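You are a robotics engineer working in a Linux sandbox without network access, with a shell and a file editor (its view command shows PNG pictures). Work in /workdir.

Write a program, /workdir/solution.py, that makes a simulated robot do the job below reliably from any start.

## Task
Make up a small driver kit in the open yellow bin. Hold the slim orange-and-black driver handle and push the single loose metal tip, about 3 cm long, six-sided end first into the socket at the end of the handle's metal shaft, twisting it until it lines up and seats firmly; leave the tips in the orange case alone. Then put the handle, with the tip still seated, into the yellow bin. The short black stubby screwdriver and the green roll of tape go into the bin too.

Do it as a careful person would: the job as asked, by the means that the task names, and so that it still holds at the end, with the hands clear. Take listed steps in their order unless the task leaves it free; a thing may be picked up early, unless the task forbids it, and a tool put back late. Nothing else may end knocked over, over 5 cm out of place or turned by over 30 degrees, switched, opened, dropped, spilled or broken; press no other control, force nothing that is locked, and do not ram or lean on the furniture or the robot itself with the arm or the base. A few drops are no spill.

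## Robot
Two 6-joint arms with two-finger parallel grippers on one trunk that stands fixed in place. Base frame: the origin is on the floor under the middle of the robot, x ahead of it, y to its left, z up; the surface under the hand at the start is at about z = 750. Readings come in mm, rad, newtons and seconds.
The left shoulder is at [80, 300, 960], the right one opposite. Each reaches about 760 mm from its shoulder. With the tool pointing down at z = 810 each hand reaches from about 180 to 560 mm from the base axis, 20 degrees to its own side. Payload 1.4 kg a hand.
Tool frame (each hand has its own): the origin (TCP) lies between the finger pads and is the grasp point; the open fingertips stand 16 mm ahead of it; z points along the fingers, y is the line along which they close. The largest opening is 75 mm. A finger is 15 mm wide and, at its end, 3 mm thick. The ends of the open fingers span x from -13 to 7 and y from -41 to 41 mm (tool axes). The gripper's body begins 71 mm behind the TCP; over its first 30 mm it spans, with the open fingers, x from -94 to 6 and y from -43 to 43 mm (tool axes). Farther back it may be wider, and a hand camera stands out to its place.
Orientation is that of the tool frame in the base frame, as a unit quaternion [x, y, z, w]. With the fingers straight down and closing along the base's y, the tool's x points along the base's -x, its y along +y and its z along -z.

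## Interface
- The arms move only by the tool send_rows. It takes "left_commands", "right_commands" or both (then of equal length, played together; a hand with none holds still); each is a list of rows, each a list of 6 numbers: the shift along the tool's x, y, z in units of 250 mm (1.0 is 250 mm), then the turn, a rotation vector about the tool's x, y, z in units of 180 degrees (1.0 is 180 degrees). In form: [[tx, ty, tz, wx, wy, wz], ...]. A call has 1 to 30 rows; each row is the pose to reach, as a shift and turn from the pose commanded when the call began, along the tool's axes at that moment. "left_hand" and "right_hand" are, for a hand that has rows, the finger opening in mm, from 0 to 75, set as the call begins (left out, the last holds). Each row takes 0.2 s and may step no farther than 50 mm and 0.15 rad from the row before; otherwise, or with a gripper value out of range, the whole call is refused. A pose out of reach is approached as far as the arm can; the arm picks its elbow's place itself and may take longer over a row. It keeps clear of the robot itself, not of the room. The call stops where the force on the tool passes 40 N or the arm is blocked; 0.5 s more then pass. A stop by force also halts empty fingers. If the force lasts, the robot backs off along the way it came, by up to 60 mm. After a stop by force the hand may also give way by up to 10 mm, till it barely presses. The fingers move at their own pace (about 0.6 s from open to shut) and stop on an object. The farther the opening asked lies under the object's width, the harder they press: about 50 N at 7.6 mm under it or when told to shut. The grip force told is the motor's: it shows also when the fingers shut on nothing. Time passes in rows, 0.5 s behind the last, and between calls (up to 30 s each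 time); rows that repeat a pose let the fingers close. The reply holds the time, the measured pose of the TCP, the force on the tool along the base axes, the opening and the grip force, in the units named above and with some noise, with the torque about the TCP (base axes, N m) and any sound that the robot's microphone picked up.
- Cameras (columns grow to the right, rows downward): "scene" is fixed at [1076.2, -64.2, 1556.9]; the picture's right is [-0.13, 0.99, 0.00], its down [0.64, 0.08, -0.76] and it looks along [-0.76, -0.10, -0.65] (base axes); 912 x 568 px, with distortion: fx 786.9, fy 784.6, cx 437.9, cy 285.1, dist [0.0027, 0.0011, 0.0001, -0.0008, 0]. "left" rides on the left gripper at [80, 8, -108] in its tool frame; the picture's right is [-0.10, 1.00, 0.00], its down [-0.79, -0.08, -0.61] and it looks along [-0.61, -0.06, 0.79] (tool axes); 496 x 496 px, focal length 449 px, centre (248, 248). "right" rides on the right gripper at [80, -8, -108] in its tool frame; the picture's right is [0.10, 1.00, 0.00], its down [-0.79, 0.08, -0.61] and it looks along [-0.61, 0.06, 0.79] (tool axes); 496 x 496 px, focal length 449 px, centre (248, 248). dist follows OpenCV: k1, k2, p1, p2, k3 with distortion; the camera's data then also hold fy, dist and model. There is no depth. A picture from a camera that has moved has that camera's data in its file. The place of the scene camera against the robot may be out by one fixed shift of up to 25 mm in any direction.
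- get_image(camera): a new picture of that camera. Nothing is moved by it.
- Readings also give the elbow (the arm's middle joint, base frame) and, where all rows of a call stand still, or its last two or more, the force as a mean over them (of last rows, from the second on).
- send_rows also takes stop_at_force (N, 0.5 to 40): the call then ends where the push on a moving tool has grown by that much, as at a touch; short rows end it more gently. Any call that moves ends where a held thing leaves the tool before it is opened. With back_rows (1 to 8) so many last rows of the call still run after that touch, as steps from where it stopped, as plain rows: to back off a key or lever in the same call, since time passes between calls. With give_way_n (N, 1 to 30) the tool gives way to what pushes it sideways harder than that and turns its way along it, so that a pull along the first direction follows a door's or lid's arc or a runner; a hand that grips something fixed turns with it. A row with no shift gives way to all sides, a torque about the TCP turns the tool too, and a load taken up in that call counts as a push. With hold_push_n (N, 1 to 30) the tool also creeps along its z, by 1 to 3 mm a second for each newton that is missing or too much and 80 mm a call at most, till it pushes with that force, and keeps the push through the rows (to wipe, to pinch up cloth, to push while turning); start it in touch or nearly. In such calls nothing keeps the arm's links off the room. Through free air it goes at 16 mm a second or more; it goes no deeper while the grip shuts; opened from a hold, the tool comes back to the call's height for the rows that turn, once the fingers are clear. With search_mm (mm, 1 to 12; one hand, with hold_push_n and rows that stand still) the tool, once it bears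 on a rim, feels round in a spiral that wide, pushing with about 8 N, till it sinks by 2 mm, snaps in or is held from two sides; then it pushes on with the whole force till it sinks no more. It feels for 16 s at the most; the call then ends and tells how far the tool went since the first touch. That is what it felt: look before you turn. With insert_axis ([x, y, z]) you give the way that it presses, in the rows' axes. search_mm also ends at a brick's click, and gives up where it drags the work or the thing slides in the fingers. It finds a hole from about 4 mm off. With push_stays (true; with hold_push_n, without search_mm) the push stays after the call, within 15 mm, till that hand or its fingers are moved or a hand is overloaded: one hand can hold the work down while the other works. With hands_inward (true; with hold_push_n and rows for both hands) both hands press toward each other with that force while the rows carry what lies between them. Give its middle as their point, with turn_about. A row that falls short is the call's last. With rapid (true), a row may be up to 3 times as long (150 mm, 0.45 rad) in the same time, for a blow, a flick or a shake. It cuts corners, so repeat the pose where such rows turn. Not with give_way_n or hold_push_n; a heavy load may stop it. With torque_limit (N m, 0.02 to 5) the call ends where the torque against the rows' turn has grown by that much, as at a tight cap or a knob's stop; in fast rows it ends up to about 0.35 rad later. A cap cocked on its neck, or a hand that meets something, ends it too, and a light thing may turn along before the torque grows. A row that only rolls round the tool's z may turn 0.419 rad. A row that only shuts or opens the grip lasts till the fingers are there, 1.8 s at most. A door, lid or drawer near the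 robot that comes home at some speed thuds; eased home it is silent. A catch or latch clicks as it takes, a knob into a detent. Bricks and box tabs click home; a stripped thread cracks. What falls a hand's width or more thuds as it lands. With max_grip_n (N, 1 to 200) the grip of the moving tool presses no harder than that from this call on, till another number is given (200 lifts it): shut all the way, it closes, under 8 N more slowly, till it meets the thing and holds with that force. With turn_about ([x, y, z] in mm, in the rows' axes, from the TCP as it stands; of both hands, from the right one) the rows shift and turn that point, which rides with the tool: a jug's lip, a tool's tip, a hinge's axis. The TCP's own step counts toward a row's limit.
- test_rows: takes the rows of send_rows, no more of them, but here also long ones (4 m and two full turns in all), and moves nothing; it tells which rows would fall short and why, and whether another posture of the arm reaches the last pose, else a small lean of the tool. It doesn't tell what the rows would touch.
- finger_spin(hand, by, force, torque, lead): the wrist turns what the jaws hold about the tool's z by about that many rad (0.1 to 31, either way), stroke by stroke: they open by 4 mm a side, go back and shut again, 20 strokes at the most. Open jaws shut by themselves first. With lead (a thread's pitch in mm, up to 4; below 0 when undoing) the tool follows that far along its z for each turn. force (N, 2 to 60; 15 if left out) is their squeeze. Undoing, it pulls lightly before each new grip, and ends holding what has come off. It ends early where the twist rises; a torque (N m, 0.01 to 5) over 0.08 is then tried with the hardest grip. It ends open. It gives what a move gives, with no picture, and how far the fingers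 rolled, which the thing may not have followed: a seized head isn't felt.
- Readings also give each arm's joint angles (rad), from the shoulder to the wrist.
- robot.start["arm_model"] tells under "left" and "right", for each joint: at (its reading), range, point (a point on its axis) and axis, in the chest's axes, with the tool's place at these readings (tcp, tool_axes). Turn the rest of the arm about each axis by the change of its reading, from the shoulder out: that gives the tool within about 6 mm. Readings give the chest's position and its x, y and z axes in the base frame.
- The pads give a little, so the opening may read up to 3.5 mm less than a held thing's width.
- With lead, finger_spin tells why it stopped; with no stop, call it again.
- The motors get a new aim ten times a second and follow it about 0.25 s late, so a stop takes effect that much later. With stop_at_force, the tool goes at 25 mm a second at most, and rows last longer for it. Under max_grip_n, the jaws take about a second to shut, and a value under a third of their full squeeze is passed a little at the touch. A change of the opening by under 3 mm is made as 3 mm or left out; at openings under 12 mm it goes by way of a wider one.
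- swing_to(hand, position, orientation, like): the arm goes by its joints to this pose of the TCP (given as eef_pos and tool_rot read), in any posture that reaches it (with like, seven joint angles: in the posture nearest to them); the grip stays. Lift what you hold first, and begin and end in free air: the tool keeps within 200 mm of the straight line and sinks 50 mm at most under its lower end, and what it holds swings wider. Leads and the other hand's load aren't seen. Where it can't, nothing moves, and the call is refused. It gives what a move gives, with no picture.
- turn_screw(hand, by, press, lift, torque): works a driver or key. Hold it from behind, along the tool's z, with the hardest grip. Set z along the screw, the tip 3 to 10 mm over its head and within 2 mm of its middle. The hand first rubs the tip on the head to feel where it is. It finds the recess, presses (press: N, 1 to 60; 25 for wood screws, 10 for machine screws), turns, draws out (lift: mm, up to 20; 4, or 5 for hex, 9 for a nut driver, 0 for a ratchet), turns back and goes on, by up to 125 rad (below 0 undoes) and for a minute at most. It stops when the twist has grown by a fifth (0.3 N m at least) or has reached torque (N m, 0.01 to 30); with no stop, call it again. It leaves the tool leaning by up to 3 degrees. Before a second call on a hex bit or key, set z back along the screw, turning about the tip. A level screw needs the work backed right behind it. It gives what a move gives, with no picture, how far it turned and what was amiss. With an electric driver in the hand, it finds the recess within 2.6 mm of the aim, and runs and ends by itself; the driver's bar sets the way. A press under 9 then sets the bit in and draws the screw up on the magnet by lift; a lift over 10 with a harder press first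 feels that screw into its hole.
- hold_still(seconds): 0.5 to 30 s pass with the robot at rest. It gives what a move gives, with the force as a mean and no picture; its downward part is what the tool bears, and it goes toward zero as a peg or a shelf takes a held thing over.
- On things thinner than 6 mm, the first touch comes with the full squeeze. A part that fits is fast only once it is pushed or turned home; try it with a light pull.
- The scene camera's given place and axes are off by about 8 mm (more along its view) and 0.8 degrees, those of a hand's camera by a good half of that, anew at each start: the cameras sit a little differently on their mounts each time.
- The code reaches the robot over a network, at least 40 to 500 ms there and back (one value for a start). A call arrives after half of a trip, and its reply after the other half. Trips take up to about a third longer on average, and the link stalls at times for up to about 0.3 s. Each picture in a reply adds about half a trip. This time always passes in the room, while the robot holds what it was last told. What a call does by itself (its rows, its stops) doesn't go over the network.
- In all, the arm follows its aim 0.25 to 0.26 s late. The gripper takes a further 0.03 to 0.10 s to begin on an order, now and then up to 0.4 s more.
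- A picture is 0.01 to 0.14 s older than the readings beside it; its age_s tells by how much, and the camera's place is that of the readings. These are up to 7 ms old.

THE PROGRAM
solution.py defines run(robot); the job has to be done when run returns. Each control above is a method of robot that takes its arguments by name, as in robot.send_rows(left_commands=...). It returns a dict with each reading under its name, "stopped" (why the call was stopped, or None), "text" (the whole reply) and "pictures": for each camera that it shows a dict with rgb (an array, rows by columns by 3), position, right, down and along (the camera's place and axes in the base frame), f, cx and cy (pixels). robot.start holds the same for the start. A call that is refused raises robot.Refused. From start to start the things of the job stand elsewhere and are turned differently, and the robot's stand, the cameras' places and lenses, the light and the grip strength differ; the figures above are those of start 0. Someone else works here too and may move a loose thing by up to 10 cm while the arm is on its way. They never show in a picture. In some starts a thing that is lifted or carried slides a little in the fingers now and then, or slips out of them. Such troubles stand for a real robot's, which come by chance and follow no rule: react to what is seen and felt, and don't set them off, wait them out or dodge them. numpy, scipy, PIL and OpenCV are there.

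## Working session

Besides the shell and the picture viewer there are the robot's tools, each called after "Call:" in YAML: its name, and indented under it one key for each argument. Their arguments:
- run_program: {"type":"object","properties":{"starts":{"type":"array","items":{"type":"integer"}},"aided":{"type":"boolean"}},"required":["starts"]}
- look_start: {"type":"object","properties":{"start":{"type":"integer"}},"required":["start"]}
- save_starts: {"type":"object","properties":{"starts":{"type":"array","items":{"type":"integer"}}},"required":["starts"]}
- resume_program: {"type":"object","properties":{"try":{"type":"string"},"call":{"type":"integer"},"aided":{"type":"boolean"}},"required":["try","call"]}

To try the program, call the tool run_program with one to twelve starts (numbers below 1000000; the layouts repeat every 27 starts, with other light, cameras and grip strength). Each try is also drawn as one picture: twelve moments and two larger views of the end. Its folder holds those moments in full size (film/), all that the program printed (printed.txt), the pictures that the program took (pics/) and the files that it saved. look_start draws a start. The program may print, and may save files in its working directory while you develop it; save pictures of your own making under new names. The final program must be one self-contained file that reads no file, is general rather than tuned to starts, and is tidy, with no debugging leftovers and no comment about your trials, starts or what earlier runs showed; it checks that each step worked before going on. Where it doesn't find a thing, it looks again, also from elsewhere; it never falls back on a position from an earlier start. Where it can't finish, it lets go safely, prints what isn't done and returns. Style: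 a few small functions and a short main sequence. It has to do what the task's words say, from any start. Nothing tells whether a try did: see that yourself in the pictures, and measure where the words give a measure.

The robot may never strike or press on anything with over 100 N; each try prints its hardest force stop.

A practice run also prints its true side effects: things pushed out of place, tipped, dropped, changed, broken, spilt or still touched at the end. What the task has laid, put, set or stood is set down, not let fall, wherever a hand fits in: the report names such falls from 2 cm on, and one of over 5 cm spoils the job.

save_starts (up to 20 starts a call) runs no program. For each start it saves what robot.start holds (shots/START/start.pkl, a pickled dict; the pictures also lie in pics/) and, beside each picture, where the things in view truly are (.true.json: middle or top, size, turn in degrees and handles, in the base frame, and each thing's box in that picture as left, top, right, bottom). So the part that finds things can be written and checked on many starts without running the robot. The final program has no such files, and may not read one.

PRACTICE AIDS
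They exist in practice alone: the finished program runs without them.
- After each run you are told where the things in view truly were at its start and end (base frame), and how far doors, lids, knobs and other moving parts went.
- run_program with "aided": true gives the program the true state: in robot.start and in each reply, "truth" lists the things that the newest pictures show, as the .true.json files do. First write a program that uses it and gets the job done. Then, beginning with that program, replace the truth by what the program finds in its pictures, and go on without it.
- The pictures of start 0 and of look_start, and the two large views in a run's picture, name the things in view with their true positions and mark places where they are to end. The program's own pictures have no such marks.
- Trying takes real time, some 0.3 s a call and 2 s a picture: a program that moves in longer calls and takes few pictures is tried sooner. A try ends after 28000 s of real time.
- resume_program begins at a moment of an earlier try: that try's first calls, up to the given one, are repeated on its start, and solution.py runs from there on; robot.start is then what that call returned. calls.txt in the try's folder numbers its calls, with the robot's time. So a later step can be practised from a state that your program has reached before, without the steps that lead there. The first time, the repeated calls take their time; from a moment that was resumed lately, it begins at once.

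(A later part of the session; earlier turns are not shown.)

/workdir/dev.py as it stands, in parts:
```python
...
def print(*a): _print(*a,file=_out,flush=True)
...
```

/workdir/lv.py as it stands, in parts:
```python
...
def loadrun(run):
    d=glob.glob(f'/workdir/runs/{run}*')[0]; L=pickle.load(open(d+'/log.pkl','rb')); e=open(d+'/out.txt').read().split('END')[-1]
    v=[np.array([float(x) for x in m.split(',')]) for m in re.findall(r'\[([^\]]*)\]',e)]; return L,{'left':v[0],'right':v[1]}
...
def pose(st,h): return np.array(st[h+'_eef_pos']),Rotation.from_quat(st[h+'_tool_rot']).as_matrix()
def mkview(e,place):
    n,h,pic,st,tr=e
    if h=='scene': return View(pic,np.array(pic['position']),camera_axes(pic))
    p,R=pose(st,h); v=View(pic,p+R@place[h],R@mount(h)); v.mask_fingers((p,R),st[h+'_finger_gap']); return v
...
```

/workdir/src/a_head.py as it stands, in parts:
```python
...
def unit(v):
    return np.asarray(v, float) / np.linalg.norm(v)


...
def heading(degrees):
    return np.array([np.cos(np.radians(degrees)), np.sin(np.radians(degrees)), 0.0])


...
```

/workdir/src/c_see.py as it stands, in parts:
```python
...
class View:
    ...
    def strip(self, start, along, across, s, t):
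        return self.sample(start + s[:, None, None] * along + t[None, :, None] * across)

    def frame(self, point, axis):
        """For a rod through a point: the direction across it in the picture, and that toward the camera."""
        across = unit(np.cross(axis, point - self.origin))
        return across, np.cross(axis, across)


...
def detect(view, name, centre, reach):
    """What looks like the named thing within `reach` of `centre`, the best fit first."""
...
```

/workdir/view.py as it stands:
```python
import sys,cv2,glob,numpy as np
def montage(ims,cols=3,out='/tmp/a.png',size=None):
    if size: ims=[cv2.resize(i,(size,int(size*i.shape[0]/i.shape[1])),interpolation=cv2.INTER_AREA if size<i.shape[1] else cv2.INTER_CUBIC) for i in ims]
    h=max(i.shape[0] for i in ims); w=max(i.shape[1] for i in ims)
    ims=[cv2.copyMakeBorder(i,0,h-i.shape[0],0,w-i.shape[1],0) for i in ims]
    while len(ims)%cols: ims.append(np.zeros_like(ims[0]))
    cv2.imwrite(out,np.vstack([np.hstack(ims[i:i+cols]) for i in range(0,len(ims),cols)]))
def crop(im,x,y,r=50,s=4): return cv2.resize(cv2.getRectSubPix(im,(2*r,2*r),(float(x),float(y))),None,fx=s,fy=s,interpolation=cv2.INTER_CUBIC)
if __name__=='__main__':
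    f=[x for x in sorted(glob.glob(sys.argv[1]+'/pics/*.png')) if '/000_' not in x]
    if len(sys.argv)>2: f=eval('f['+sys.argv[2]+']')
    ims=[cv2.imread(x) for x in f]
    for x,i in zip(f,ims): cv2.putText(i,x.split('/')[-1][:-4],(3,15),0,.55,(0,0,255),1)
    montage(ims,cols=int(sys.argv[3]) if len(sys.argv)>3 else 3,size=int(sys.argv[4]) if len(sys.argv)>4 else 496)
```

```bash
cd /workdir; cat src/f_grip.py
```

```text
# ---------------------------------------------------------------- handling things

LOW, HIGH = 835, 945  # heights of the TCP that clear the things on the mat, and the bin
HAND_BODY = np.array([(x, side * y, z) for side in (-1, 0, 1) for x, y, z in (
    (0, 41, 16), (7, 55, -25), (-25, 55, -25), (7, 68, -68), (-45, 68, -68), (-94, 68, -68), (-94, 43, -101),
    (50, 10, -108), (100, 15, -98), (-100, 45, -166), (0, 45, -166), (-44, 45, -240))])
WIDTH = {"tip": 4, "handle": 18, "stubby": 35, "tape": 12}
SURE = {"tip": 0.7, "handle": 0.5, "stubby": 0.7, "tape": 0.75}


@dataclass
class Grip:
    """How a hand takes a thing: its heading against the thing's, its pitch, the TCP's place ahead of and
    beside the thing's centre, and a skew that the closing fingers take out."""
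    turn: float
    pitch: float
    ahead: float
    beside: float = 0
    skew: float = 0

    def pose(self, thing):
        yaw = thing.yaw + self.turn
        p = thing.centre + rz(np.radians(yaw)) @ [self.ahead, self.beside, 0]
        return np.append(p[:2], TABLE + 15), down(yaw + self.skew, self.pitch)


def wall_grips(pitches):
    return [Grip(turn, pitch, -pitch / 5, beside)
            for turn, pitch, beside in product(range(0, 360, 30), pitches, (-25, 25))]


def any_grips(name):
    pitches = (20, 0, -20, -35)
    if name == "tape":
        return wall_grips(pitches[:3])
    return [Grip(turn, pitch, -pitch / 5, 0, skew) for turn, pitch, skew in product((0, 180), pitches, (0, -25, 25))]


class Bench:
    """Finds, takes and sets down the things of the job."""

    def __init__(self, robot):
        self.arms = Arms(robot)
        self.eyes = Eyes(robot, self.arms)
        self.held = {}  # hand: the thing's name and the grip
        self.last_seen = {}
        self.bin = None

    def free_hands(self):
        return [hand for hand in SIDE if hand not in self.held]

    def bin_distance(self, pose):
        return self.bin.distance(pose[0] + HAND_BODY @ pose[1].T).min() if self.bin else 0

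    def comfort(self, hand, pose):
        """From 1 for a pose well within reach and clear of the bin down to 0 for one that cannot be taken."""
        value = min(slack(hand, pose) / 0.3, 1) - 0.25
        if value > 0:
            value = min(value, slack(hand, raised(pose, 25)) / 0.2 - 0.1, self.bin_distance(pose) / 50 - 0.2)
        return max(value, 0) / 0.75

    def route(self, hand, goal):
        """Joint stations up, across and down to a pose, as low as the bin allows; None if there is no way."""
        start = forward(hand, self.arms.aim(hand))
        for height in (LOW, HIGH):
            up, back = ([inverse(hand, p) for p in column(hand, pose, height)] for pose in (start, goal))
            across = [forward(hand, q) for q in waypoints(hand, [up[-1], back[-1]])]
            if height == HIGH or all(self.bin_distance(pose) > 30 and pose[0][2] > LOW - 20 for pose in across):
                if self.arms.allows(hand, up + back[::-1]):
                    return up + back[::-1]

    def travel(self, hand, goal, gap=None):
        stations = self.route(hand, goal)
        if not stations:
            raise Failed(f"the {hand} arm has no way to {goal[0].round()}")
        self.arms.move(hand, stations, gap)
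        self.check_hold(hand)

    def stand_clear(self, hand, point):
        """Take a hand away from a point at which the other is to work. With a load it stays low over the mat."""
        p, R = self.arms.pose(hand)
        if np.linalg.norm((p - point)[:2]) > 300 and (point[1] - p[1]) * SIDE[hand] < -250:
            return
        if hand in self.held:
            places = FLOOR[::3, ::3].reshape(-1, 3)
            places = places[((point[1] - places[:, 1]) * SIDE[hand] < -310) & (self.eyes.room(places) > 20)]
            for place in sorted(places, key=lambda place: np.linalg.norm(place - p))[:60]:
                pose = np.append(place[:2], LOW), down(bearing(base(hand) - place), self.held[hand][1].pitch)
                if self.comfort(hand, pose) > 0.5 and self.route(hand, pose):
                    return self.travel(hand, pose)
        self.park(hand)

    def park(self, hand):
        out = 30 * SIDE[hand]
        self.travel(hand, (base(hand) + 280 * heading(out) + 15 * UP, down(out + 180)))

    def look_at(self, hand, point, height=HIGH, swing=0):
        """A view of a point on the table from a free hand, or None if the hand cannot get there."""
        yaw = bearing(base(hand) - point) + swing
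        for pitch in (10, 0, -10, -20, -30, -40):
            R = down(yaw, pitch)
            eye, sight = R @ self.eyes.given[hand], R @ [-0.42, 0, 1]
            p = point - eye + sight * (height + eye[2] - point[2]) / sight[2]
            out = (p - base(hand)) * [1, 1, 0]
            pose = p + unit(out) * max(0, 240 - np.linalg.norm(out)), R
            if slack(hand, pose) > 0.1 and (height >= HIGH or self.bin_distance(pose) > 45):
                self.stand_clear(OTHER[hand], p)
                if self.route(hand, pose):
                    self.travel(hand, pose, 75)
                    view = self.eyes.view(hand)
                    self.eyes.chart(view, point, 220)
                    return view

    def sweep(self):
        """Views of the whole table within reach."""
        yield self.eyes.view("scene")
        for inward, radius, hand in product((45, 10, -25, -60), (470, 300), self.free_hands()):
            view = self.look_at(hand, (base(hand) + radius * heading(-inward * SIDE[hand])) * [1, 1, 0] + TABLE * UP)
            if view:
                yield view

    def find_bin(self):
        for view in self.sweep():
            guess, match = spot_bin(view)
            if match > 0.15 and self.look_at_bin(guess):
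                return
        raise Failed("the bin was not found")

    def look_at_bin(self, guess):
        """Fit the bin from above its back wall; returns the view, or None if it is not there."""
        for _ in range(3):
            pose = column("right", (guess.point(15, 0, 0), down(guess.yaw + 180, -10)), 975)[-1]
            self.stand_clear("left", pose[0])
            self.travel("right", pose, None if "right" in self.held else 75)
            view = self.eyes.view("right")
            found, match = fit_bin(view, guess, self.arms.pose("right")[0])
            if match < 0.6:
                found, match = spot_bin(view)
            elif np.linalg.norm(found.centre - guess.centre) < 45 and abs(found.yaw - guess.yaw) < 15:
                self.bin = found
                return view
            if match < 0.2:
                return None
            guess = found

    def candidates(self, view, name, centre, reach):
        return [thing for thing in detect(view, name, centre, reach) if not self.bin.covers(thing.centre)]

    def guesses(self, name):
        if name in self.last_seen:
            yield self.last_seen[name]
        for view in self.sweep():
            found = self.candidates(view, name, FLOOR.mean((0, 1)), 520)
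            yield from (thing for thing in found if thing.score > 0.6 * SURE[name])

    def examine(self, guess):
        """Look at a guess from high up and then from close by. Returns the thing if it is there."""
        hand = min(self.free_hands(), key=lambda hand: np.linalg.norm(guess.centre - base(hand)))
        for swing in (0, 60 * SIDE[hand], -60 * SIDE[hand]):
            view = self.look_at(hand, guess.centre, HIGH, swing)
            found = view and self.candidates(view, guess.name, guess.centre, 160)
            if found and found[0].score > SURE[guess.name]:
                view = self.look_at(hand, found[0].centre, LOW, swing)
                closer = view and self.candidates(view, guess.name, found[0].centre, 130)
                return closer[0] if closer and closer[0].score > SURE[guess.name] else found[0]
            if found and found[0].score > 0.6 * SURE[guess.name]:
                guess = found[0]
            elif guess.score < SURE[guess.name]:
                break

    def find(self, name):
        for guess in self.guesses(name):
            thing = self.examine(guess)
            if thing:
                self.last_seen[name] = thing
                return thing
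        raise Failed(f"the {name} was not found")

    def choose_grip(self, thing, hand, grips):
        """The best of these grips that a hand can take on a thing, or None."""
        radius = np.linalg.norm((thing.centre - base(hand))[:2])
        natural = np.interp(radius, [200, 320, 480, 620], [20, 0, 0, -30])
        rated = []
        for grip in grips:
            p, R = pose = grip.pose(thing)
            comfort = self.comfort(hand, pose)
            if comfort > 0:
                outer_finger = p + rz(np.radians(thing.yaw + grip.turn)) @ [0, 1.8 * grip.beside, 0]
                room = min(self.eyes.room(outer_finger[None])[0], 30) if grip.beside else 0
                rated.append((comfort + room / 25 - abs(grip.pitch - natural) / 50 - abs(grip.skew) / 40, grip))
        for _, grip in sorted(rated, key=lambda pair: -pair[0])[:12]:
            self.stand_clear(OTHER[hand], thing.centre)
            if self.route(hand, raised(grip.pose(thing), -8)):
                return grip

    def choose_place(self, name, hand, grip, taker=None, grips=()):
        """Where a hand can lay a thing on bare mat so that `taker` can take it with one of `grips`."""
        places = FLOOR[::3, ::3].reshape(-1, 3) + SHAPES[name].height * UP
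        for arm in {hand, taker or hand}:
            places = places[abs(np.linalg.norm((places - base(arm))[:, :2], axis=1) - 400) < 130]
        rooms = np.minimum(self.eyes.room(places), 110)
        rated = []
        for k, yaw in product(np.argsort(-rooms)[:25], range(0, 360, 20)):
            thing = Thing(name, places[k], yaw, 1.0)
            comfort = self.comfort(hand, grip.pose(thing))
            if comfort > 0 and taker:
                comfort = min(comfort, max(self.comfort(taker, g.pose(thing)) for g in grips if not g.skew))
            if comfort > 0:
                rated.append((rooms[k] / 50 + comfort, thing))
        if not rated:
            raise Failed(f"there is no room to lay the {name} down")
        return max(rated, key=lambda pair: pair[0])[1]

    def check_hold(self, hand):
        if hand in self.held and abs(self.arms.gap(hand) - WIDTH[self.held[hand][0]] + 1) > 1.5 + WIDTH[self.held[hand][0]] / 8:
            raise Failed(f"the {hand} hand does not hold the {self.held[hand][0]}")

    def sight(self, hand, thing, table_error=0):
        """The thing again, as a hand right over it sees it."""
        view = self.eyes.view(hand)
        view.origin[2] -= table_error
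        seen = refine(view, match(view, thing.name, thing.centre, 3, thing.yaw + np.arange(-12, 13, 6)))
        if seen.score < 0.4 * SURE[thing.name] or (thing.name != "tape" and abs(seen.yaw - thing.yaw) > 30):
            raise Failed(f"the {thing.name} does not lie as it did")
        return replace(seen, yaw=thing.yaw) if thing.name == "tape" else seen

    def pick(self, hand, thing, grip):
        name, arms = thing.name, self.arms
        self.travel(hand, raised(grip.pose(thing), max(2 * SHAPES[name].height + 10, 24)), WIDTH[name] + 18)
        thing, table_error = self.sight(hand, thing), 0
        for _ in range(6):
            goal = raised(grip.pose(thing), table_error)
            arms.touch(hand, goal)
            p = arms.pose(hand)[0]
            table_error = p[2] - TABLE - 15
            if table_error > 12:
                raise Failed(f"the fingers came down on top of something at the {name}")
            arms.learn(hand, inverse(hand, (np.append(goal[0][:2], p[2]), goal[1])), 0.8)
            thing = self.sight(hand, thing, table_error)
            ahead, beside, _ = (p - grip.pose(thing)[0]) @ rz(np.radians(thing.yaw + grip.turn))
            if abs(ahead) < (0.9 if name == "tip" else 3.5) and abs(beside) < 4:
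                break
        self.held[hand] = name, grip
        arms.set_gap(hand, 0)
        self.check_hold(hand)
        self.lift(hand, raised(goal, 10))

    def lift(self, hand, pose, height=LOW):
        self.arms.move(hand, [inverse(hand, p) for p in column(hand, pose, height)])
        self.check_hold(hand)

    def put(self, hand, pose):
        """Set the held thing down, let go and lift the hand away."""
        self.travel(hand, raised(pose, 15))
        self.arms.touch(hand, pose)
        self.check_hold(hand)
        name, _ = self.held.pop(hand)
        self.arms.set_gap(hand, WIDTH[name] + 12)
        self.lift(hand, raised(pose, 10))

    def lay_down(self, hand, taker=None, grips=()):
        name, grip = self.held[hand]
        place = self.choose_place(name, hand, grip, taker, grips)
        if OTHER[hand] in self.free_hands():
            self.look_at(OTHER[hand], place.centre)
            place = self.choose_place(name, hand, grip, taker, grips)
        self.stand_clear(OTHER[hand], place.centre)
        self.last_seen[name] = place
        self.put(hand, grip.pose(place))

    def fetch(self, name, hand, grips):
        """Get a thing into a hand with one of these grips, laying it down in between where needed."""
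        for _ in range(3):
            for holder, (held, grip) in list(self.held.items()):
                if held == name and holder == hand and replace(grip, skew=0) in grips:
                    return
                if held == name or holder == hand:
                    self.lay_down(holder, *((hand, grips) if held == name else ()))
            thing = self.find(name)
            helpers = sorted(self.free_hands(), key=lambda free: np.linalg.norm(thing.centre - base(free)))
            for taker, choice in [(hand, grips)] + [(helper, any_grips(name)) for helper in helpers]:
                grip = self.choose_grip(thing, taker, choice)
                if grip:
                    self.pick(taker, thing, replace(grip))
                    self.held[taker] = name, replace(grip, skew=0)
                    break
            else:
                raise Failed(f"the {name} cannot be reached")
        raise Failed(f"the {name} could not be brought into the {hand} hand")
```

```bash
cd /workdir; cat src/g_mate.py src/h_main.py dev_tail.py lv.py dbg.py
```

```text
# ---------------------------------------------------------------- seating the tip

TIP_GRIPS = [Grip(0, 0, -5.5, 0, skew) for skew in (0, -10, 10, -20, 20, -30, 30)]
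HANDLE_GRIPS = [Grip(0, -20, 10)]


def find_end(view, point, axis, colour, radius, length, reach):
    """The end of a coloured rod that runs along `axis` from near `point`, and how clearly it shows."""
    across, _ = view.frame(point, axis)
    s, t = np.arange(-reach - 4, reach + length, 0.2), np.arange(-reach - radius - 2, reach + radius + 2, 0.2)
    strip = colour(view.strip(point, axis, across, s, t)).astype(np.float32)
    s, t = np.meshgrid(np.arange(-4, length, 0.2), np.arange(-radius - 2, radius + 2, 0.2), indexing="ij")
    rod, front, sides = (s > 0) & (abs(t) < radius), (s < 0) & (abs(t) < radius), (s > 0) & (abs(t) > radius)
    kernel = rod / rod.sum() - front / front.sum() / 2 - sides / sides.sum() / 2
    score = cv2.matchTemplate(strip, kernel.astype(np.float32), cv2.TM_CCORR)
    i, j = np.unravel_index(score.argmax(), score.shape)
    return point + axis * (0.2 * i - reach) + across * (0.2 * j - reach), score[i, j]


def fit_rod(view, point, axis, parts):
    """Move a rod's axis onto its two edges in a view. Parts are (from, to, radius)."""
    radii = np.array([part[2] for part in parts])
    for reach in (0.9, 0.6, 0.4):
        across, _ = view.frame(point, axis)
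        design, offsets, weights = [], [], []
        for k, side in product(range(len(parts)), (-1, 1)):
            s, t = np.arange(*parts[k][:2], 0.2), side * radii[k] + np.arange(-reach, reach, 0.03)
            edge = view.strip(point, axis, across, s, t + 0.2) - view.strip(point, axis, across, s, t - 0.2)
            edge = ndimage.gaussian_filter(np.linalg.norm(edge, axis=2), (1, 3), mode="nearest")
            best = edge.argmax(1)
            design += [[1, along, *side * np.eye(len(parts))[k]] for along in s]
            offsets += list(t[best] - side * radii[k])
            weights += list(ramp(edge.max(1), 0, 0.15) * (best > 0) * (best < len(t) - 1))
        design, robust = np.array(design), np.array(weights)
        for scale in (0.4, 0.3, 0.2, 0.15, 0.1, 0.1):
            normal = design.T * robust @ design + np.diag([0.01, 0.1] + [2] * len(parts))
            x = np.linalg.solve(normal, design.T * robust @ offsets)
            robust = weights / (1 + ((offsets - design @ x) / scale) ** 2) ** 2
        point, axis, radii = point + across * x[0], unit(axis + across * x[1]), radii + x[2:]
    return point, axis


def find_hole(view, point, axis):
    """The middle of the six-sided hole in the socket's face, and the direction to one of its corners."""
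    across, toward = view.frame(point, axis)

    def contrast(centres, twist, apothem, step):
        angles = twist + np.pi / 6 + np.repeat(np.arange(6), 5)[:, None] * np.pi / 3
        normal = np.cos(angles) * toward + np.sin(angles) * across
        rim = apothem * (normal + np.tile(np.linspace(-0.42, 0.42, 5), 6)[:, None] * np.cross(axis, normal))
        outer, inner = (np.log(light(view.sample(centres[:, None] + rim + k * normal)) + 0.05) for k in (step, -step))
        return np.sort(outer - inner, axis=1)[:, :24].mean(1)

    centres = point + np.arange(-3, 3, 0.2)[:, None] * axis
    point = centres[contrast(centres, 0, 2.2, 0.9).argmax()]
    centres = point + grid(0.7, 0.05).reshape(-1, 3) @ [axis, across, toward]
    trials = list(product(np.radians(np.arange(-30, 30, 1.5)), (2.0, 2.1, 2.2, 2.3)))
    scores = np.array([contrast(centres, *trial, 0.2) for trial in trials])
    trial, centre = np.unravel_index(scores.argmax(), scores.shape)
    return centres[centre], toward * np.cos(trials[trial][0]) + across * np.sin(trials[trial][0])


def find_shaft(view, mouth, axis, reach):
    """The socket's mouth and axis from the orange shaft behind it, and how clearly that shows."""
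    behind = 12 * axis + 3 * view.frame(mouth, axis)[1]
    end, score = find_end(view, mouth + behind, axis, orange, 3.85, 12, reach)
    return *fit_rod(view, end - behind, axis, [(3, 10, 4.95), (16, 26, 3.85)]), score


def frame_of(axis, second):
    third = unit(np.cross(axis, second))
    return np.column_stack([axis, np.cross(third, axis), third])


def compose(pose, inner):
    return pose[0] + pose[1] @ inner[0], pose[1] @ inner[1]


def invert(pose):
    return -pose[0] @ pose[1], pose[1].T


def measure_socket(view, pose):
    """The socket in the left tool's frame: x leads into it, y to a corner."""
    p, R = pose
    nominal = ry(np.radians(20)) @ rz(np.pi) @ rx(np.pi / 2)
    mouth, axis, score = find_shaft(view, p + R @ [42, 0, -8], R @ nominal[:, 0], 12)
    if score < 0.4:
        raise Failed("the handle does not sit well in the fingers")
    mouth, corner = find_hole(view, mouth, axis)
    frames = [R.T @ frame_of(axis, corner) @ rx(k * np.pi / 3) for k in range(6)]
    return (mouth - p) @ R, max(frames, key=lambda frame: frame[:, 1] @ nominal[:, 1])


def measure_tip(view, pose):
    """The tip's six-sided end in the right tool's frame: x points out of it, y to a corner."""
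    p, R = pose
    end, axis = p + R @ [18, 0, 14], -R[:, 0]
    top = 2 * view.frame(end, axis)[1]
    end, score = find_end(view, end - top, axis, brass, 2.2, 6, 6)
    end, axis = fit_rod(view, end + top, axis, [(1.5, (end - p) @ R[:, 0] - 8, 2.25)])
    if score < 0.4:
        raise Failed("the tip does not sit well in the fingers")
    return (end - p) @ R, frame_of(-axis @ R, [0, 1, 0])


class Mating:
    """Brings the held tip into the held socket. A key is (offset, turn in degrees, force) of the tip,
    in the socket's frame."""

    def __init__(self, bench):
        self.bench, self.arms, self.eyes = bench, bench.arms, bench.eyes
        self.shift, self.bend = np.zeros(3), np.zeros(3)  # where the readings of the two arms disagree
        self.measure()

    def measure(self):
        self.socket = measure_socket(self.eyes.view("left"), self.arms.pose("left"))
        self.tip = measure_tip(self.eyes.view("right"), self.arms.pose("right"))

    def mouth(self):
        p, R = compose(self.arms.pose("left"), self.socket)
        return p + self.shift, Rotation.from_rotvec(self.bend).as_matrix() @ R

    def offset(self):
        return compose(invert(self.mouth()), compose(self.arms.pose("right"), self.tip))[0]

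    def hands_at(self, mouth, apart):
        return {"left": compose(mouth, invert(self.socket)),
                "right": compose(compose(mouth, ([-apart, 0, 0], np.eye(3))), invert(self.tip))}

    def meet(self):
        """Bring both hands to a place where each camera sees both parts before the bare mat."""
        rated, bare = [], ndimage.gaussian_filter(self.eyes.bare, 3)
        for x, y, yaw, roll in product(range(260, 470, 30), range(-80, 250, 30), range(-70, -10, 10), (35, 45, 55)):
            mouth = np.array([x, y, 830.0]), down(yaw, 0, roll)
            poses = self.hands_at(mouth, 10)
            value = min(self.bench.comfort(hand, pose) for hand, pose in poses.items())
            if value > 0:
                ground = [mouth[0]]
                for hand, (p, R) in poses.items():
                    ray = mouth[0] - p - R @ self.eyes.place[hand]
                    ground.append(mouth[0] + ray * (TABLE - 830) / ray[2])
                ground = ndimage.map_coordinates(bare, (ground - FLOOR[0, 0]).T[:2] / 10, order=1)
                rated.append((value + ground.sum() - abs(roll - 45) / 100 - abs(yaw + 40) / 300, mouth))
        if not rated:
            raise Failed("there is no place for the hands to meet")
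        mouth = max(rated, key=lambda pair: pair[0])[1]
        far, near = self.hands_at(mouth, 60), self.hands_at(mouth, 20)
        self.bench.travel("left", near["left"])
        self.bench.travel("right", compose(far["right"], ([0, 0, -40], np.eye(3))))
        for hand in SIDE:
            self.arms.move(hand, [inverse(hand, far[hand]), inverse(hand, near[hand])])

    def look(self, reach):
        """Each camera finds the other hand's part. Returns by how much that moved the socket."""
        right, left, before = self.eyes.view("right"), self.eyes.view("left"), self.shift
        for reach in (reach, 3):
            mouth, frame = self.mouth()
            seen, axis, score = find_shaft(right, mouth, frame[:, 0], reach)
            if score < 0.4:
                raise Failed("the right camera does not see the socket")
            self.shift, self.bend = self.shift + seen - mouth, self.bend + np.cross(frame[:, 0], axis)
            ray, rise = unit(seen - right.origin), right.frame(seen, axis)[1]
            end, frame = compose(self.arms.pose("right"), self.tip)
            end, back = end - self.shift, Rotation.from_rotvec(-self.bend).apply(-frame[:, 0])
            seen, score = find_end(left, end, back, brass, 2.15, 6, reach)
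            if score < 0.4:
                return np.inf
            seen, seen_back = fit_rod(left, seen, back, [(1.5, self.tip[0][0] - 8.5, 2.15)])
            across = left.frame(seen, seen_back)[0]
            self.shift = self.shift - ray * ((seen - end) @ across) / (ray @ across)
            self.bend = self.bend - np.cross(axis, rise) * (back @ across) / (rise @ across)
        return np.linalg.norm(self.shift - before)

    def anchor(self):
        self.target, self.rest = self.mouth(), self.arms.joints("left")
        self.arms.trail["left"] = self.arms.command["left"] - self.rest

    def joints(self, offset, turn):
        return inverse("right", compose(compose(self.target, (np.array(offset), turned(turn))), invert(self.tip)))

    def place(self, offset, turn, tolerance):
        """Bring the tip to an offset before the mouth, without touching."""
        self.anchor()
        goal, away = self.joints(offset, turn), self.joints(np.subtract(offset, [14, 0, 0]), turn)
        for gain in (1, 1, 0.6, 0.6, 0.6, 0.6):
            self.arms.ease("right", goal, away)
            error = self.offset() - offset
            if np.linalg.norm(error * [0.5, 1, 1]) < tolerance:
                break
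            self.arms.learn("right", goal, gain)
        self.key = np.array([offset, turn, [0, 0, 0]], float)
        self.bench.check_hold("right")
        self.bench.check_hold("left")

    def press(self, offset, turn, force, rows=8, **options):
        """Go on to a key, the left arm bearing against the right."""
        keys = np.linspace(self.key, [offset, turn, force], rows + 1)[1:]
        paths, self.key = {"left": [], "right": []}, keys[-1]
        for offset, turn, force in keys:
            q, push = self.joints(offset, turn), self.target[1] @ force
            paths["right"].append(q + lean("right", q, self.target[0], push))
            paths["left"].append(self.rest + lean("left", self.rest, self.target[0], -push))
        self.arms.send(paths, **options)

    def depth(self):
        return self.offset()[0] - 0.6 - 0.7 * self.key[2, 0]

    def push(self, force, twist):
        """Push straight in, first letting both arms take up what they are off the line."""
        at = [self.offset()[0], 0, 0]
        self.arms.learn("right", self.joints(at, self.key[1]), 0.5)
        self.arms.learn("left", self.rest, 0.5)
        self.press(at, [twist, 0, 0], [force, 0, 0])

    def aim(self):
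        """Line the tip up, a little off the mouth's middle and tilted toward it."""
        self.measure()
        self.look(14)
        for _ in range(4):
            self.place([-6, 0, -1], [0, 10, 0], 1.5)
            if self.look(4) < 1.5:
                return self.place([-1.5, 0, -1], [0, 10, 0], 0.6)
        raise Failed("the cameras do not agree where the socket is")

    def enter(self):
        """Dip one edge into the mouth, slide it to the wall, straighten up and twist till the tip sinks."""
        self.press([0.5, 0, -1], [0, 10, 0], [0, 0, 0], 3)
        self.press([0, 0, -1], [0, 10, 0], [1.5, 0, 0], 5)
        self.press([0.3, 0, 0], [0, 10, 0], [1.5, 0, 1.2])
        self.press([0.5, 0, 0], [0, 0, 0], [1.5, 0, 0.5], 10)
        for twist in (6, -6, 15, -15, 24, -24, 32):
            self.push(3, twist)
            if np.linalg.norm(self.offset()[1:]) > 5:
                break
            if self.depth() > 4:
                return
        raise Failed("the tip did not enter the socket")

    def drive(self):
        """Push till the tip snaps in. Returns whether it did."""
        for force in (4, 6, 9):
            self.push(force, self.key[1, 0] * 0.5)
            if self.arms.sounds[-1:] == ["snap"]:
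                return True
        return False

    def let_go(self):
        """Open the fingers round the tip without pulling at it."""
        depth = self.depth()
        self.press([depth + 1.3, 0, 0], self.key[1], [1, 0, 0])
        self.press(*self.key, 3, right_hand=20)
        self.press([depth - 4, 0, 0], self.key[1], [0, 0, 0], 5)

    def withdraw(self):
        pose = forward("right", self.arms.aim("right"))
        self.arms.move("right", [inverse("right", compose(pose, (np.array(step), np.eye(3))))
                                 for step in ([-25, 0, 0], [-60, 0, -40])])


# ---------------------------------------------------------------- the job

BIN_PLACES = {"handle": (122, -28), "stubby": (122, 16), "tape": (183, 0)}  # from the back wall, from the middle


def seat_tip(bench):
    bench.fetch("handle", "left", HANDLE_GRIPS)
    bench.fetch("tip", "right", TIP_GRIPS)
    mating = Mating(bench)
    mating.meet()
    mating.aim()
    mating.enter()
    seated = mating.drive()
    del bench.held["right"]
    mating.let_go()
    mating.withdraw()
    if not seated:
        raise Failed("no snap")


def bin_pose(bin, name, pitch):
    along, across = BIN_PLACES[name]
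    return bin.point(max(along, 122 - 1.1 * pitch), across, 15), down(bin.yaw + 180, pitch, across / 3)


def stow(bench, name):
    pitches = (-20, -30, -40) if name == "tape" else (0, -10, -20, -30)
    pitch = next((p for p in pitches if slack("right", raised(bin_pose(bench.bin, name, p), 20)) > 0.1), None)
    if pitch is None:
        raise Failed("the bin is out of reach")
    grips = wall_grips([pitch]) if name == "tape" else [Grip(0, pitch, -24 * (name == "handle") - pitch / 5)]
    bench.fetch(name, "right", grips)
    bench.look_at_bin(bench.bin)
    bench.put("right", bin_pose(bench.bin, name, pitch))
    bench.look_at_bin(bench.bin)


def run(robot):
    bench = Bench(robot)
    for hand in SIDE:
        bench.park(hand)
    bench.eyes.chart(bench.eyes.view("scene"), FLOOR[0, 0], np.inf)
    bench.find_bin()
    seat_tip(bench)
    for name in ("handle", "stubby", "tape"):
        stow(bench, name)
    bench.park("right")


# ---- development only
import pickle, traceback, time
np.set_printoptions(precision=1, suppress=True, linewidth=200)
_out = open('out.txt', 'w'); _log = []; _st = {'n': 0, 'depth': 0}
def note(*a): print(' ' * _st['depth'] + f"[{_st['n']}]", *a, file=_out, flush=True)
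def _fmt(x):
    if isinstance(x, Thing): return f'{x.name}{x.centre[:2]} {x.yaw:.0f} s{x.score:.2f}'
    if isinstance(x, Grip): return f'G({x.turn},{x.pitch},{x.ahead},{x.beside},{x.skew})'
    if isinstance(x, Bin): return f'bin{x.centre[:2]} {x.yaw:.1f}'
    if isinstance(x, tuple) and len(x) == 2 and getattr(x[1], 'shape', 0) == (3, 3): return f'{x[0]} x{x[1][:,0].round(2).tolist()} y{x[1][:,1].round(2).tolist()}'
    if isinstance(x, list) and len(x) > 3: return f'list{len(x)}'
    if isinstance(x, (list, tuple)): return '(' + ', '.join(_fmt(y) for y in x) + ')'
    if isinstance(x, (float, np.floating)): return f'{x:.2f}'
    if isinstance(x, (str, int, np.ndarray, bool, type(None))): return str(x)
    return ''
def _wrap(owner, name, before=False, extra=None):
    f = owner[name] if isinstance(owner, dict) else getattr(owner, name)
    def g(*a, **k):
        if before: note(name, *map(_fmt, a)); _st['depth'] += 1
        try: r = f(*a, **k)
        except Exception as e:
            if not getattr(e, 'noted', 0): e.noted = 1; note('!!', name, repr(e))
            raise
        finally:
            if before: _st['depth'] -= 1
        if not before: note(name, *map(_fmt, a), '->', _fmt(r), extra(*a) if extra else '')
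        return r
    if isinstance(owner, dict): owner[name] = g
    else: setattr(owner, name, g)
for n in ('pick', 'put', 'lay_down', 'find', 'look_at_bin'): _wrap(Bench, n, True)
for n in ('candidates', 'choose_grip', 'choose_place', 'sight'): _wrap(Bench, n)
for n in ('fit_bin', 'measure_tip', 'measure_socket'): _wrap(globals(), n)
_wrap(Arms, 'touch', extra=lambda s, h, p: s.pose(h)[0] - p[0])
_wrap(Arms, 'set_gap', extra=lambda s, h, g: s.gap(h))
_wrap(Mating, 'look', extra=lambda s, r: f'shift {s.shift} bend {np.degrees(s.bend)} off {s.offset()}')
for n in ('place', 'press'): _wrap(Mating, n, extra=lambda s, *a: f'off {s.offset()} {s.arms.sounds} gap {s.arms.gap("right")}')
_wrap(Mating, 'meet', extra=lambda s: _fmt(s.mouth()))
class _Robot:
    def __init__(s, r): s.r, s.start, s.Refused, s.last = r, r.start, r.Refused, r.start
    def __getattr__(s, name):
        def call(**k):
            _st['n'] += 1; rep = getattr(s.r, name)(**k)
            if name == 'get_image':
                pic = dict(rep['pictures'][k['camera']]); _log.append((_st['n'], k['camera'], pic, {a: b for a, b in s.last.items() if a not in ('pictures', 'truth', 'arm_model', 'text')}, rep.get('truth')))
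            elif name == 'test_rows':
                if 'fall short' in rep['text']: note('test', rep['text'][:130])
            else:
                s.last = rep
                if rep.get('heard'): note('HEARD', rep['heard'])
                if rep['stopped'] or 'out of reach' in rep['text']: note('STOP', rep['stopped'], [v for a, v in rep.items() if 'out of reach' in a])
            return rep
        return call
_run = run
_Eyes = Eyes.__init__
def _keep(s, *a): _Eyes(s, *a); _st['eyes'] = s
Eyes.__init__ = _keep
def run(robot):
    try: _run(_Robot(robot))
    except Exception: note(traceback.format_exc()[-900:])
    note('END', _st['eyes'].place, round(time.process_time()))
    pickle.dump(_log, open('log.pkl', 'wb'))
import sys,glob,pickle,re; sys.path.insert(0,'/workdir')
from view import *
for f in sorted(glob.glob('/workdir/src/*.py')): exec(open(f).read())
np.set_printoptions(precision=1,suppress=True,linewidth=200)
def loadrun(run):
    d=glob.glob(f'/workdir/runs/{run}*')[0]; L=pickle.load(open(d+'/log.pkl','rb')); e=open(d+'/out.txt').read().split('END')[-1]
    v=[np.array([float(x) for x in m.split(',')]) for m in re.findall(r'\[([^\]]*)\]',e)]; return L,{'left':v[0],'right':v[1]}
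def mount(h):
    s=SIDE[h]; a=unit([-.6095,-.06*s,.7905]); r=unit(np.cross(a,[0,0,1.])); r=r*np.sign(r[1]); return np.c_[r,np.cross(a,r),a]
def pose(st,h): return np.array(st[h+'_eef_pos']),Rotation.from_quat(st[h+'_tool_rot']).as_matrix()
def mkview(e,place):
    n,h,pic,st,tr=e
    if h=='scene': return View(pic,np.array(pic['position']),camera_axes(pic))
    p,R=pose(st,h); v=View(pic,p+R@place[h],R@mount(h)); v.mask_fingers((p,R),st[h+'_finger_gap']); return v
if __name__=='__main__':
    L,place=loadrun(sys.argv[1]); a,b=int(sys.argv[2]),int(sys.argv[3]); ims=[]; mode=sys.argv[4] if len(sys.argv)>4 else ''
    for e in L:
        if a<=e[0]<=b:
            im=np.ascontiguousarray(e[2]['rgb'][...,::-1])
            if 'm' in mode: im[cv2.Canny((mkview(e,place).open*255).astype(np.uint8),50,100)>0]=(255,255,0)
            if 'z' in mode: im=crop(im,245,130,110,2)
            cv2.putText(im,f'{e[0]} {e[1]}',(3,18),0,.6,(0,0,255),2); ims.append(im)
    c=min(len(ims),5 if len(ims)>8 else 4); montage(ims,c,size=min(496,1600//c))
from lv import *
def explain(v,t,im=None):
    ax=UP if t.name=='tape' else heading(t.yaw); F=np.array([ax,*v.frame(t.centre,ax)]); o=[]
    for k,(c,m) in enumerate(SHAPES[t.name].marks):
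        P=(t.centre+m@F)[None]; r=v.rate(c,P,.5)[0]; o.append(f'{r.mean():.2f}')
        if im is not None:
            for u,x in zip(v.pixel(P)[0],r): cv2.circle(im,(int(u[0]*2+.5),int(u[1]*2+.5)),1,(0,int(255*x),int(255-255*x)),-1)
    print(t.name,t.centre,round(t.yaw),round(t.score,2),*o,'col',np.median(v.sample((t.centre+SHAPES[t.name].marks[0][1]@F)[None])[0],0).round(2).tolist())
if __name__=='__main__':
    L,place=loadrun(sys.argv[1]); name=sys.argv[2]; ims=[]
    for e in L:
        if e[0] in eval(sys.argv[3]):
            v=mkview(e,place); p=pose(e[3],e[1])[0] if e[1]!='scene' else np.array([400,0,750.])
            if p[2]<775 and e[1]!='scene': v.origin[2]-=p[2]-765
            im=cv2.resize(np.ascontiguousarray(e[2]['rgb'][...,::-1]),None,fx=2,fy=2,interpolation=cv2.INTER_CUBIC)
            ts=detect(v,name,p,60 if p[2]<815 else 250)
            if ts: explain(v,ts[0],im); u=v.pixel(ts[0].centre)*2
            else: u=(496,300)
            ims.append(crop(im,u[0],u[1],200,1))
    montage(ims,min(4,len(ims)))
```

```bash
cd /workdir; cat runs/021_start0/out.txt | head -60; ls runs/021_start0; python lv.py 021 0 100; cat view.py
```

```text
[6] fit_bin  bin[ 470. -420.] -86.8 -> (bin[ 467.9 -409.6] -69.9, 0.66) 
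[6] fit_bin  bin[ 470. -420.] -41.8 -> (bin[ 480.1 -406.3] 1.8, 0.92) 
[6] fit_bin  bin[ 470. -420.] 3.2 -> (bin[ 480.4 -406.3] 1.7, 0.92) 
[6] look_at_bin  bin[ 480.4 -406.3] 1.7
 [9] fit_bin  bin[ 480.4 -406.3] 1.7 [ 372.  -408.9  976.4] -> (bin[ 507.5 -416.5] 5.0, 0.96) 
[9] find  handle
 [10] candidates   handle [330.  50. 750.] 520 -> (handle[447.   20.6] 179 s0.79, handle[477.   20.2] -1 s0.30) 
 [14] candidates   handle [447.   20.6 759. ] 160 -> (handle[460.   1.] 181 s0.65, handle[272.4 -57.6] 316 s0.08) 
 [18] candidates   handle [460.   1. 759.] 130 -> (handle[465.4   1.6] 180 s0.74, handle[508.6   4. ] 3 s0.22) 
[19] choose_grip  handle[465.4   1.6] 180 s0.74 left (G(0,-20,10,0,0)) -> G(0,-20,10,0,0) 
[19] pick  left handle[465.4   1.6] 180 s0.74 G(0,-20,10,0,0)
 [22] sight  left handle[465.4   1.6] 180 s0.74 -> handle[465.8   2.2] 179 s0.52 
 [23] touch  left [455.8   2.4 765. ] x[-0.94, 0.02, -0.34] y[0.02, 1.0, 0.0] -> None [-2.9  6.3  0.4]
 [24] !! sight Failed('the handle does not lie as it did')
[24] Traceback (most recent call last):
  File "solution.py", line 1200, in run
    try: _run(_Robot(robot))
         ~~~~^^^^^^^^^^^^^^^
  File "solution.py", line 1137, in run
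    seat_tip(bench)
    ~~~~~~~~^^^^^^^
  File "solution.py", line 1100, in seat_tip
    bench.fetch("handle", "left", HANDLE_GRIPS)
    ~~~~~~~~~~~^^^^^^^^^^^^^^^^^^^^^^^^^^^^^^^^
  File "solution.py", line 826, in fetch
    self.pick(taker, thing, replace(grip))
    ~~~~~~~~~^^^^^^^^^^^^^^^^^^^^^^^^^^^^^
  File "solution.py", line 1162, in g
    try: r = f(*a, **k)
             ~^^^^^^^^^
  File "solution.py", line 781, in pick
    thing = self.sight(hand, thing, table_error)
  File "solution.py", line 1162, in g
    try: r = f(*a, **k)
             ~^^^^^^^^^
  File "solution.py", line 766, in sight
    raise Failed(f"the {thing.name} does not lie as it did")
<run_path>.Failed: the handle does not lie as it did

[24] END {'left': array([  78.9,    5. , -101.4]), 'right': array([ 75.4,  -3.9, -99.6])} 4
calls.txt
film
film.png
log.pkl
out.txt
pics
printed.txt
solution.py
import sys,cv2,glob,numpy as np
def montage(ims,cols=3,out='/tmp/a.png',size=None):
    if size: ims=[cv2.resize(i,(size,int(size*i.shape[0]/i.shape[1])),interpolation=cv2.INTER_AREA if size<i.shape[1] else cv2.INTER_CUBIC) for i in ims]
    h=max(i.shape[0] for i in ims); w=max(i.shape[1] for i in ims)
    ims=[cv2.copyMakeBorder(i,0,h-i.shape[0],0,w-i.shape[1],0) for i in ims]
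    while len(ims)%cols: ims.append(np.zeros_like(ims[0]))
    cv2.imwrite(out,np.vstack([np.hstack(ims[i:i+cols]) for i in range(0,len(ims),cols)]))
def crop(im,x,y,r=50,s=4): return cv2.resize(cv2.getRectSubPix(im,(2*r,2*r),(float(x),float(y))),None,fx=s,fy=s,interpolation=cv2.INTER_CUBIC)
if __name__=='__main__':
    f=[x for x in sorted(glob.glob(sys.argv[1]+'/pics/*.png')) if '/000_' not in x]
    if len(sys.argv)>2: f=eval('f['+sys.argv[2]+']')
    ims=[cv2.imread(x) for x in f]
    for x,i in zip(f,ims): cv2.putText(i,x.split('/')[-1][:-4],(3,15),0,.55,(0,0,255),1)
    montage(ims,cols=int(sys.argv[3]) if len(sys.argv)>3 else 3,size=int(sys.argv[4]) if len(sys.argv)>4 else 496)
```

View /tmp/a.png

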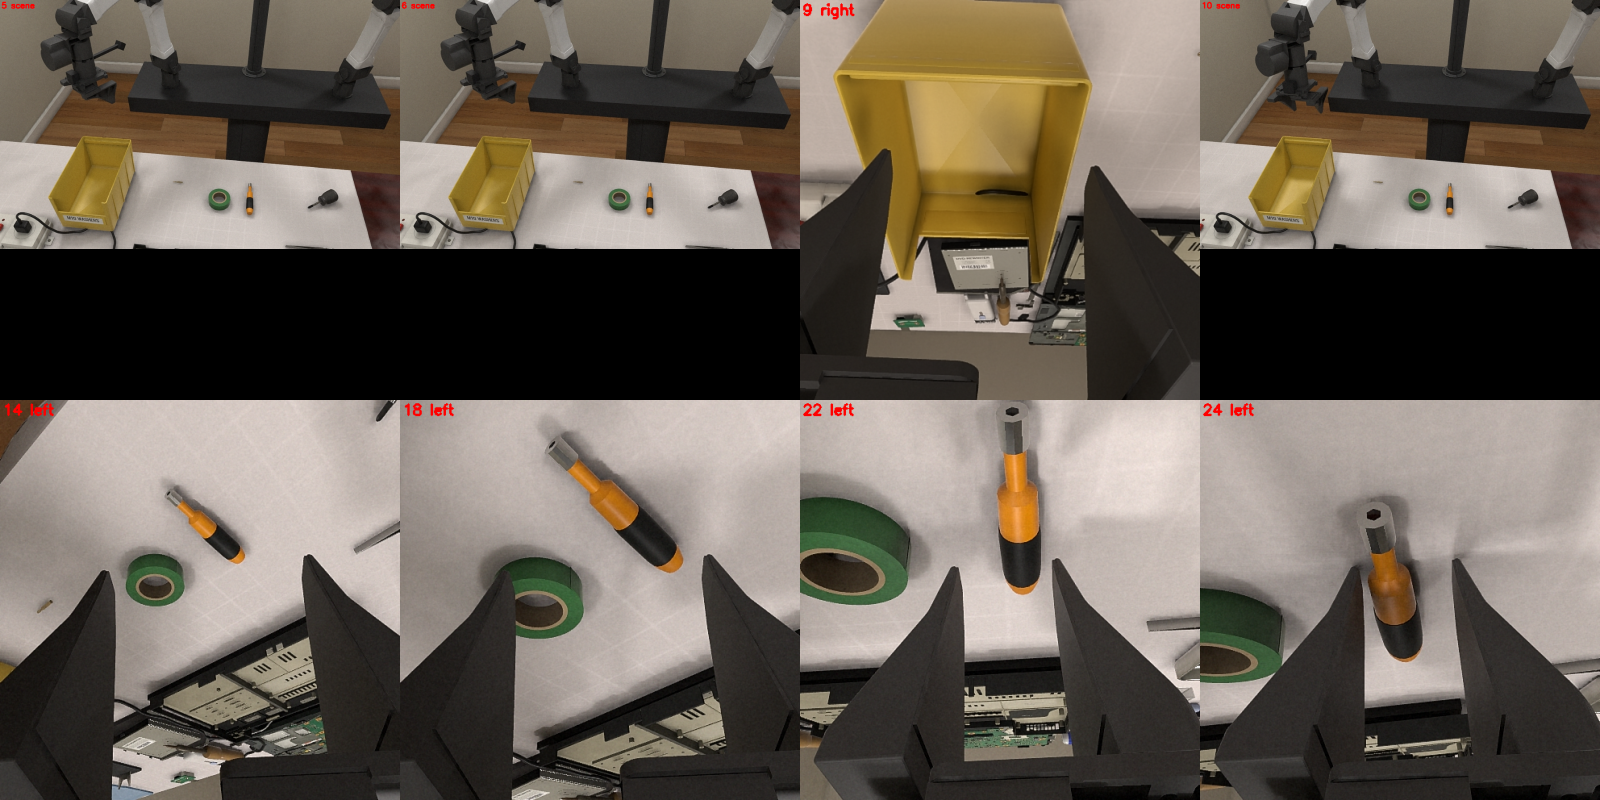

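```bash
cd /workdir; cat > prof.py <<'E'
from lv import *
L,place=loadrun(sys.argv[1]); name=sys.argv[2]; ims=[]
for e in L:
    if e[0] in eval(sys.argv[3]):
        v=mkview(e,place); p=pose(e[3],e[1])[0]
        if p[2]<775: v.origin[2]-=p[2]-765
        t=detect(v,name,p,60 if p[2]<815 else 250)[0]; ax=heading(t.yaw); ac,_=v.frame(t.centre,ax)
        s=np.arange(-70,85,.125); tt=np.arange(-24,24,.125)
        im=np.ascontiguousarray(np.clip(v.strip(t.centre,ax,ac,s,tt).transpose(1,0,2)[...,::-1]*220,0,255).astype(np.uint8))
        for x in range(-70,85,10): cv2.line(im,((x+70)*8,0),((x+70)*8,20),(255,0,0)); cv2.putText(im,str(x),((x+70)*8+2,14),0,.45,(255,0,0))
        for y in range(-20,21,5): cv2.line(im,(0,(y+24)*8),(15,(y+24)*8),(255,0,0))
        print(t, 'view angle',np.degrees(np.arccos(unit(v.origin-t.centre)@ax)), [ (x['name'],x.get('middle')) for x in (e[4] or []) if 'handle' in x['name']]); ims.append(im)
montage(ims,1)
E
python prof.py 021 handle '(14,18,22)'
```

```text
Thing(name='handle', centre=array([459.3,   0.9, 759. ]), yaw=np.int64(181), score=np.float32(0.6383968)) view angle 62.40462222098141 [('bit handle', None)]
Thing(name='handle', centre=array([465.1,   1.6, 759. ]), yaw=np.int64(180), score=np.float32(0.7270493)) view angle 62.41941735365671 [('bit handle', None)]
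Thing(name='handle', centre=array([465.4,   2.1, 759. ]), yaw=np.int64(179), score=np.float32(0.50810754)) view angle 43.40340857107461 [('bit handle', None)]
```

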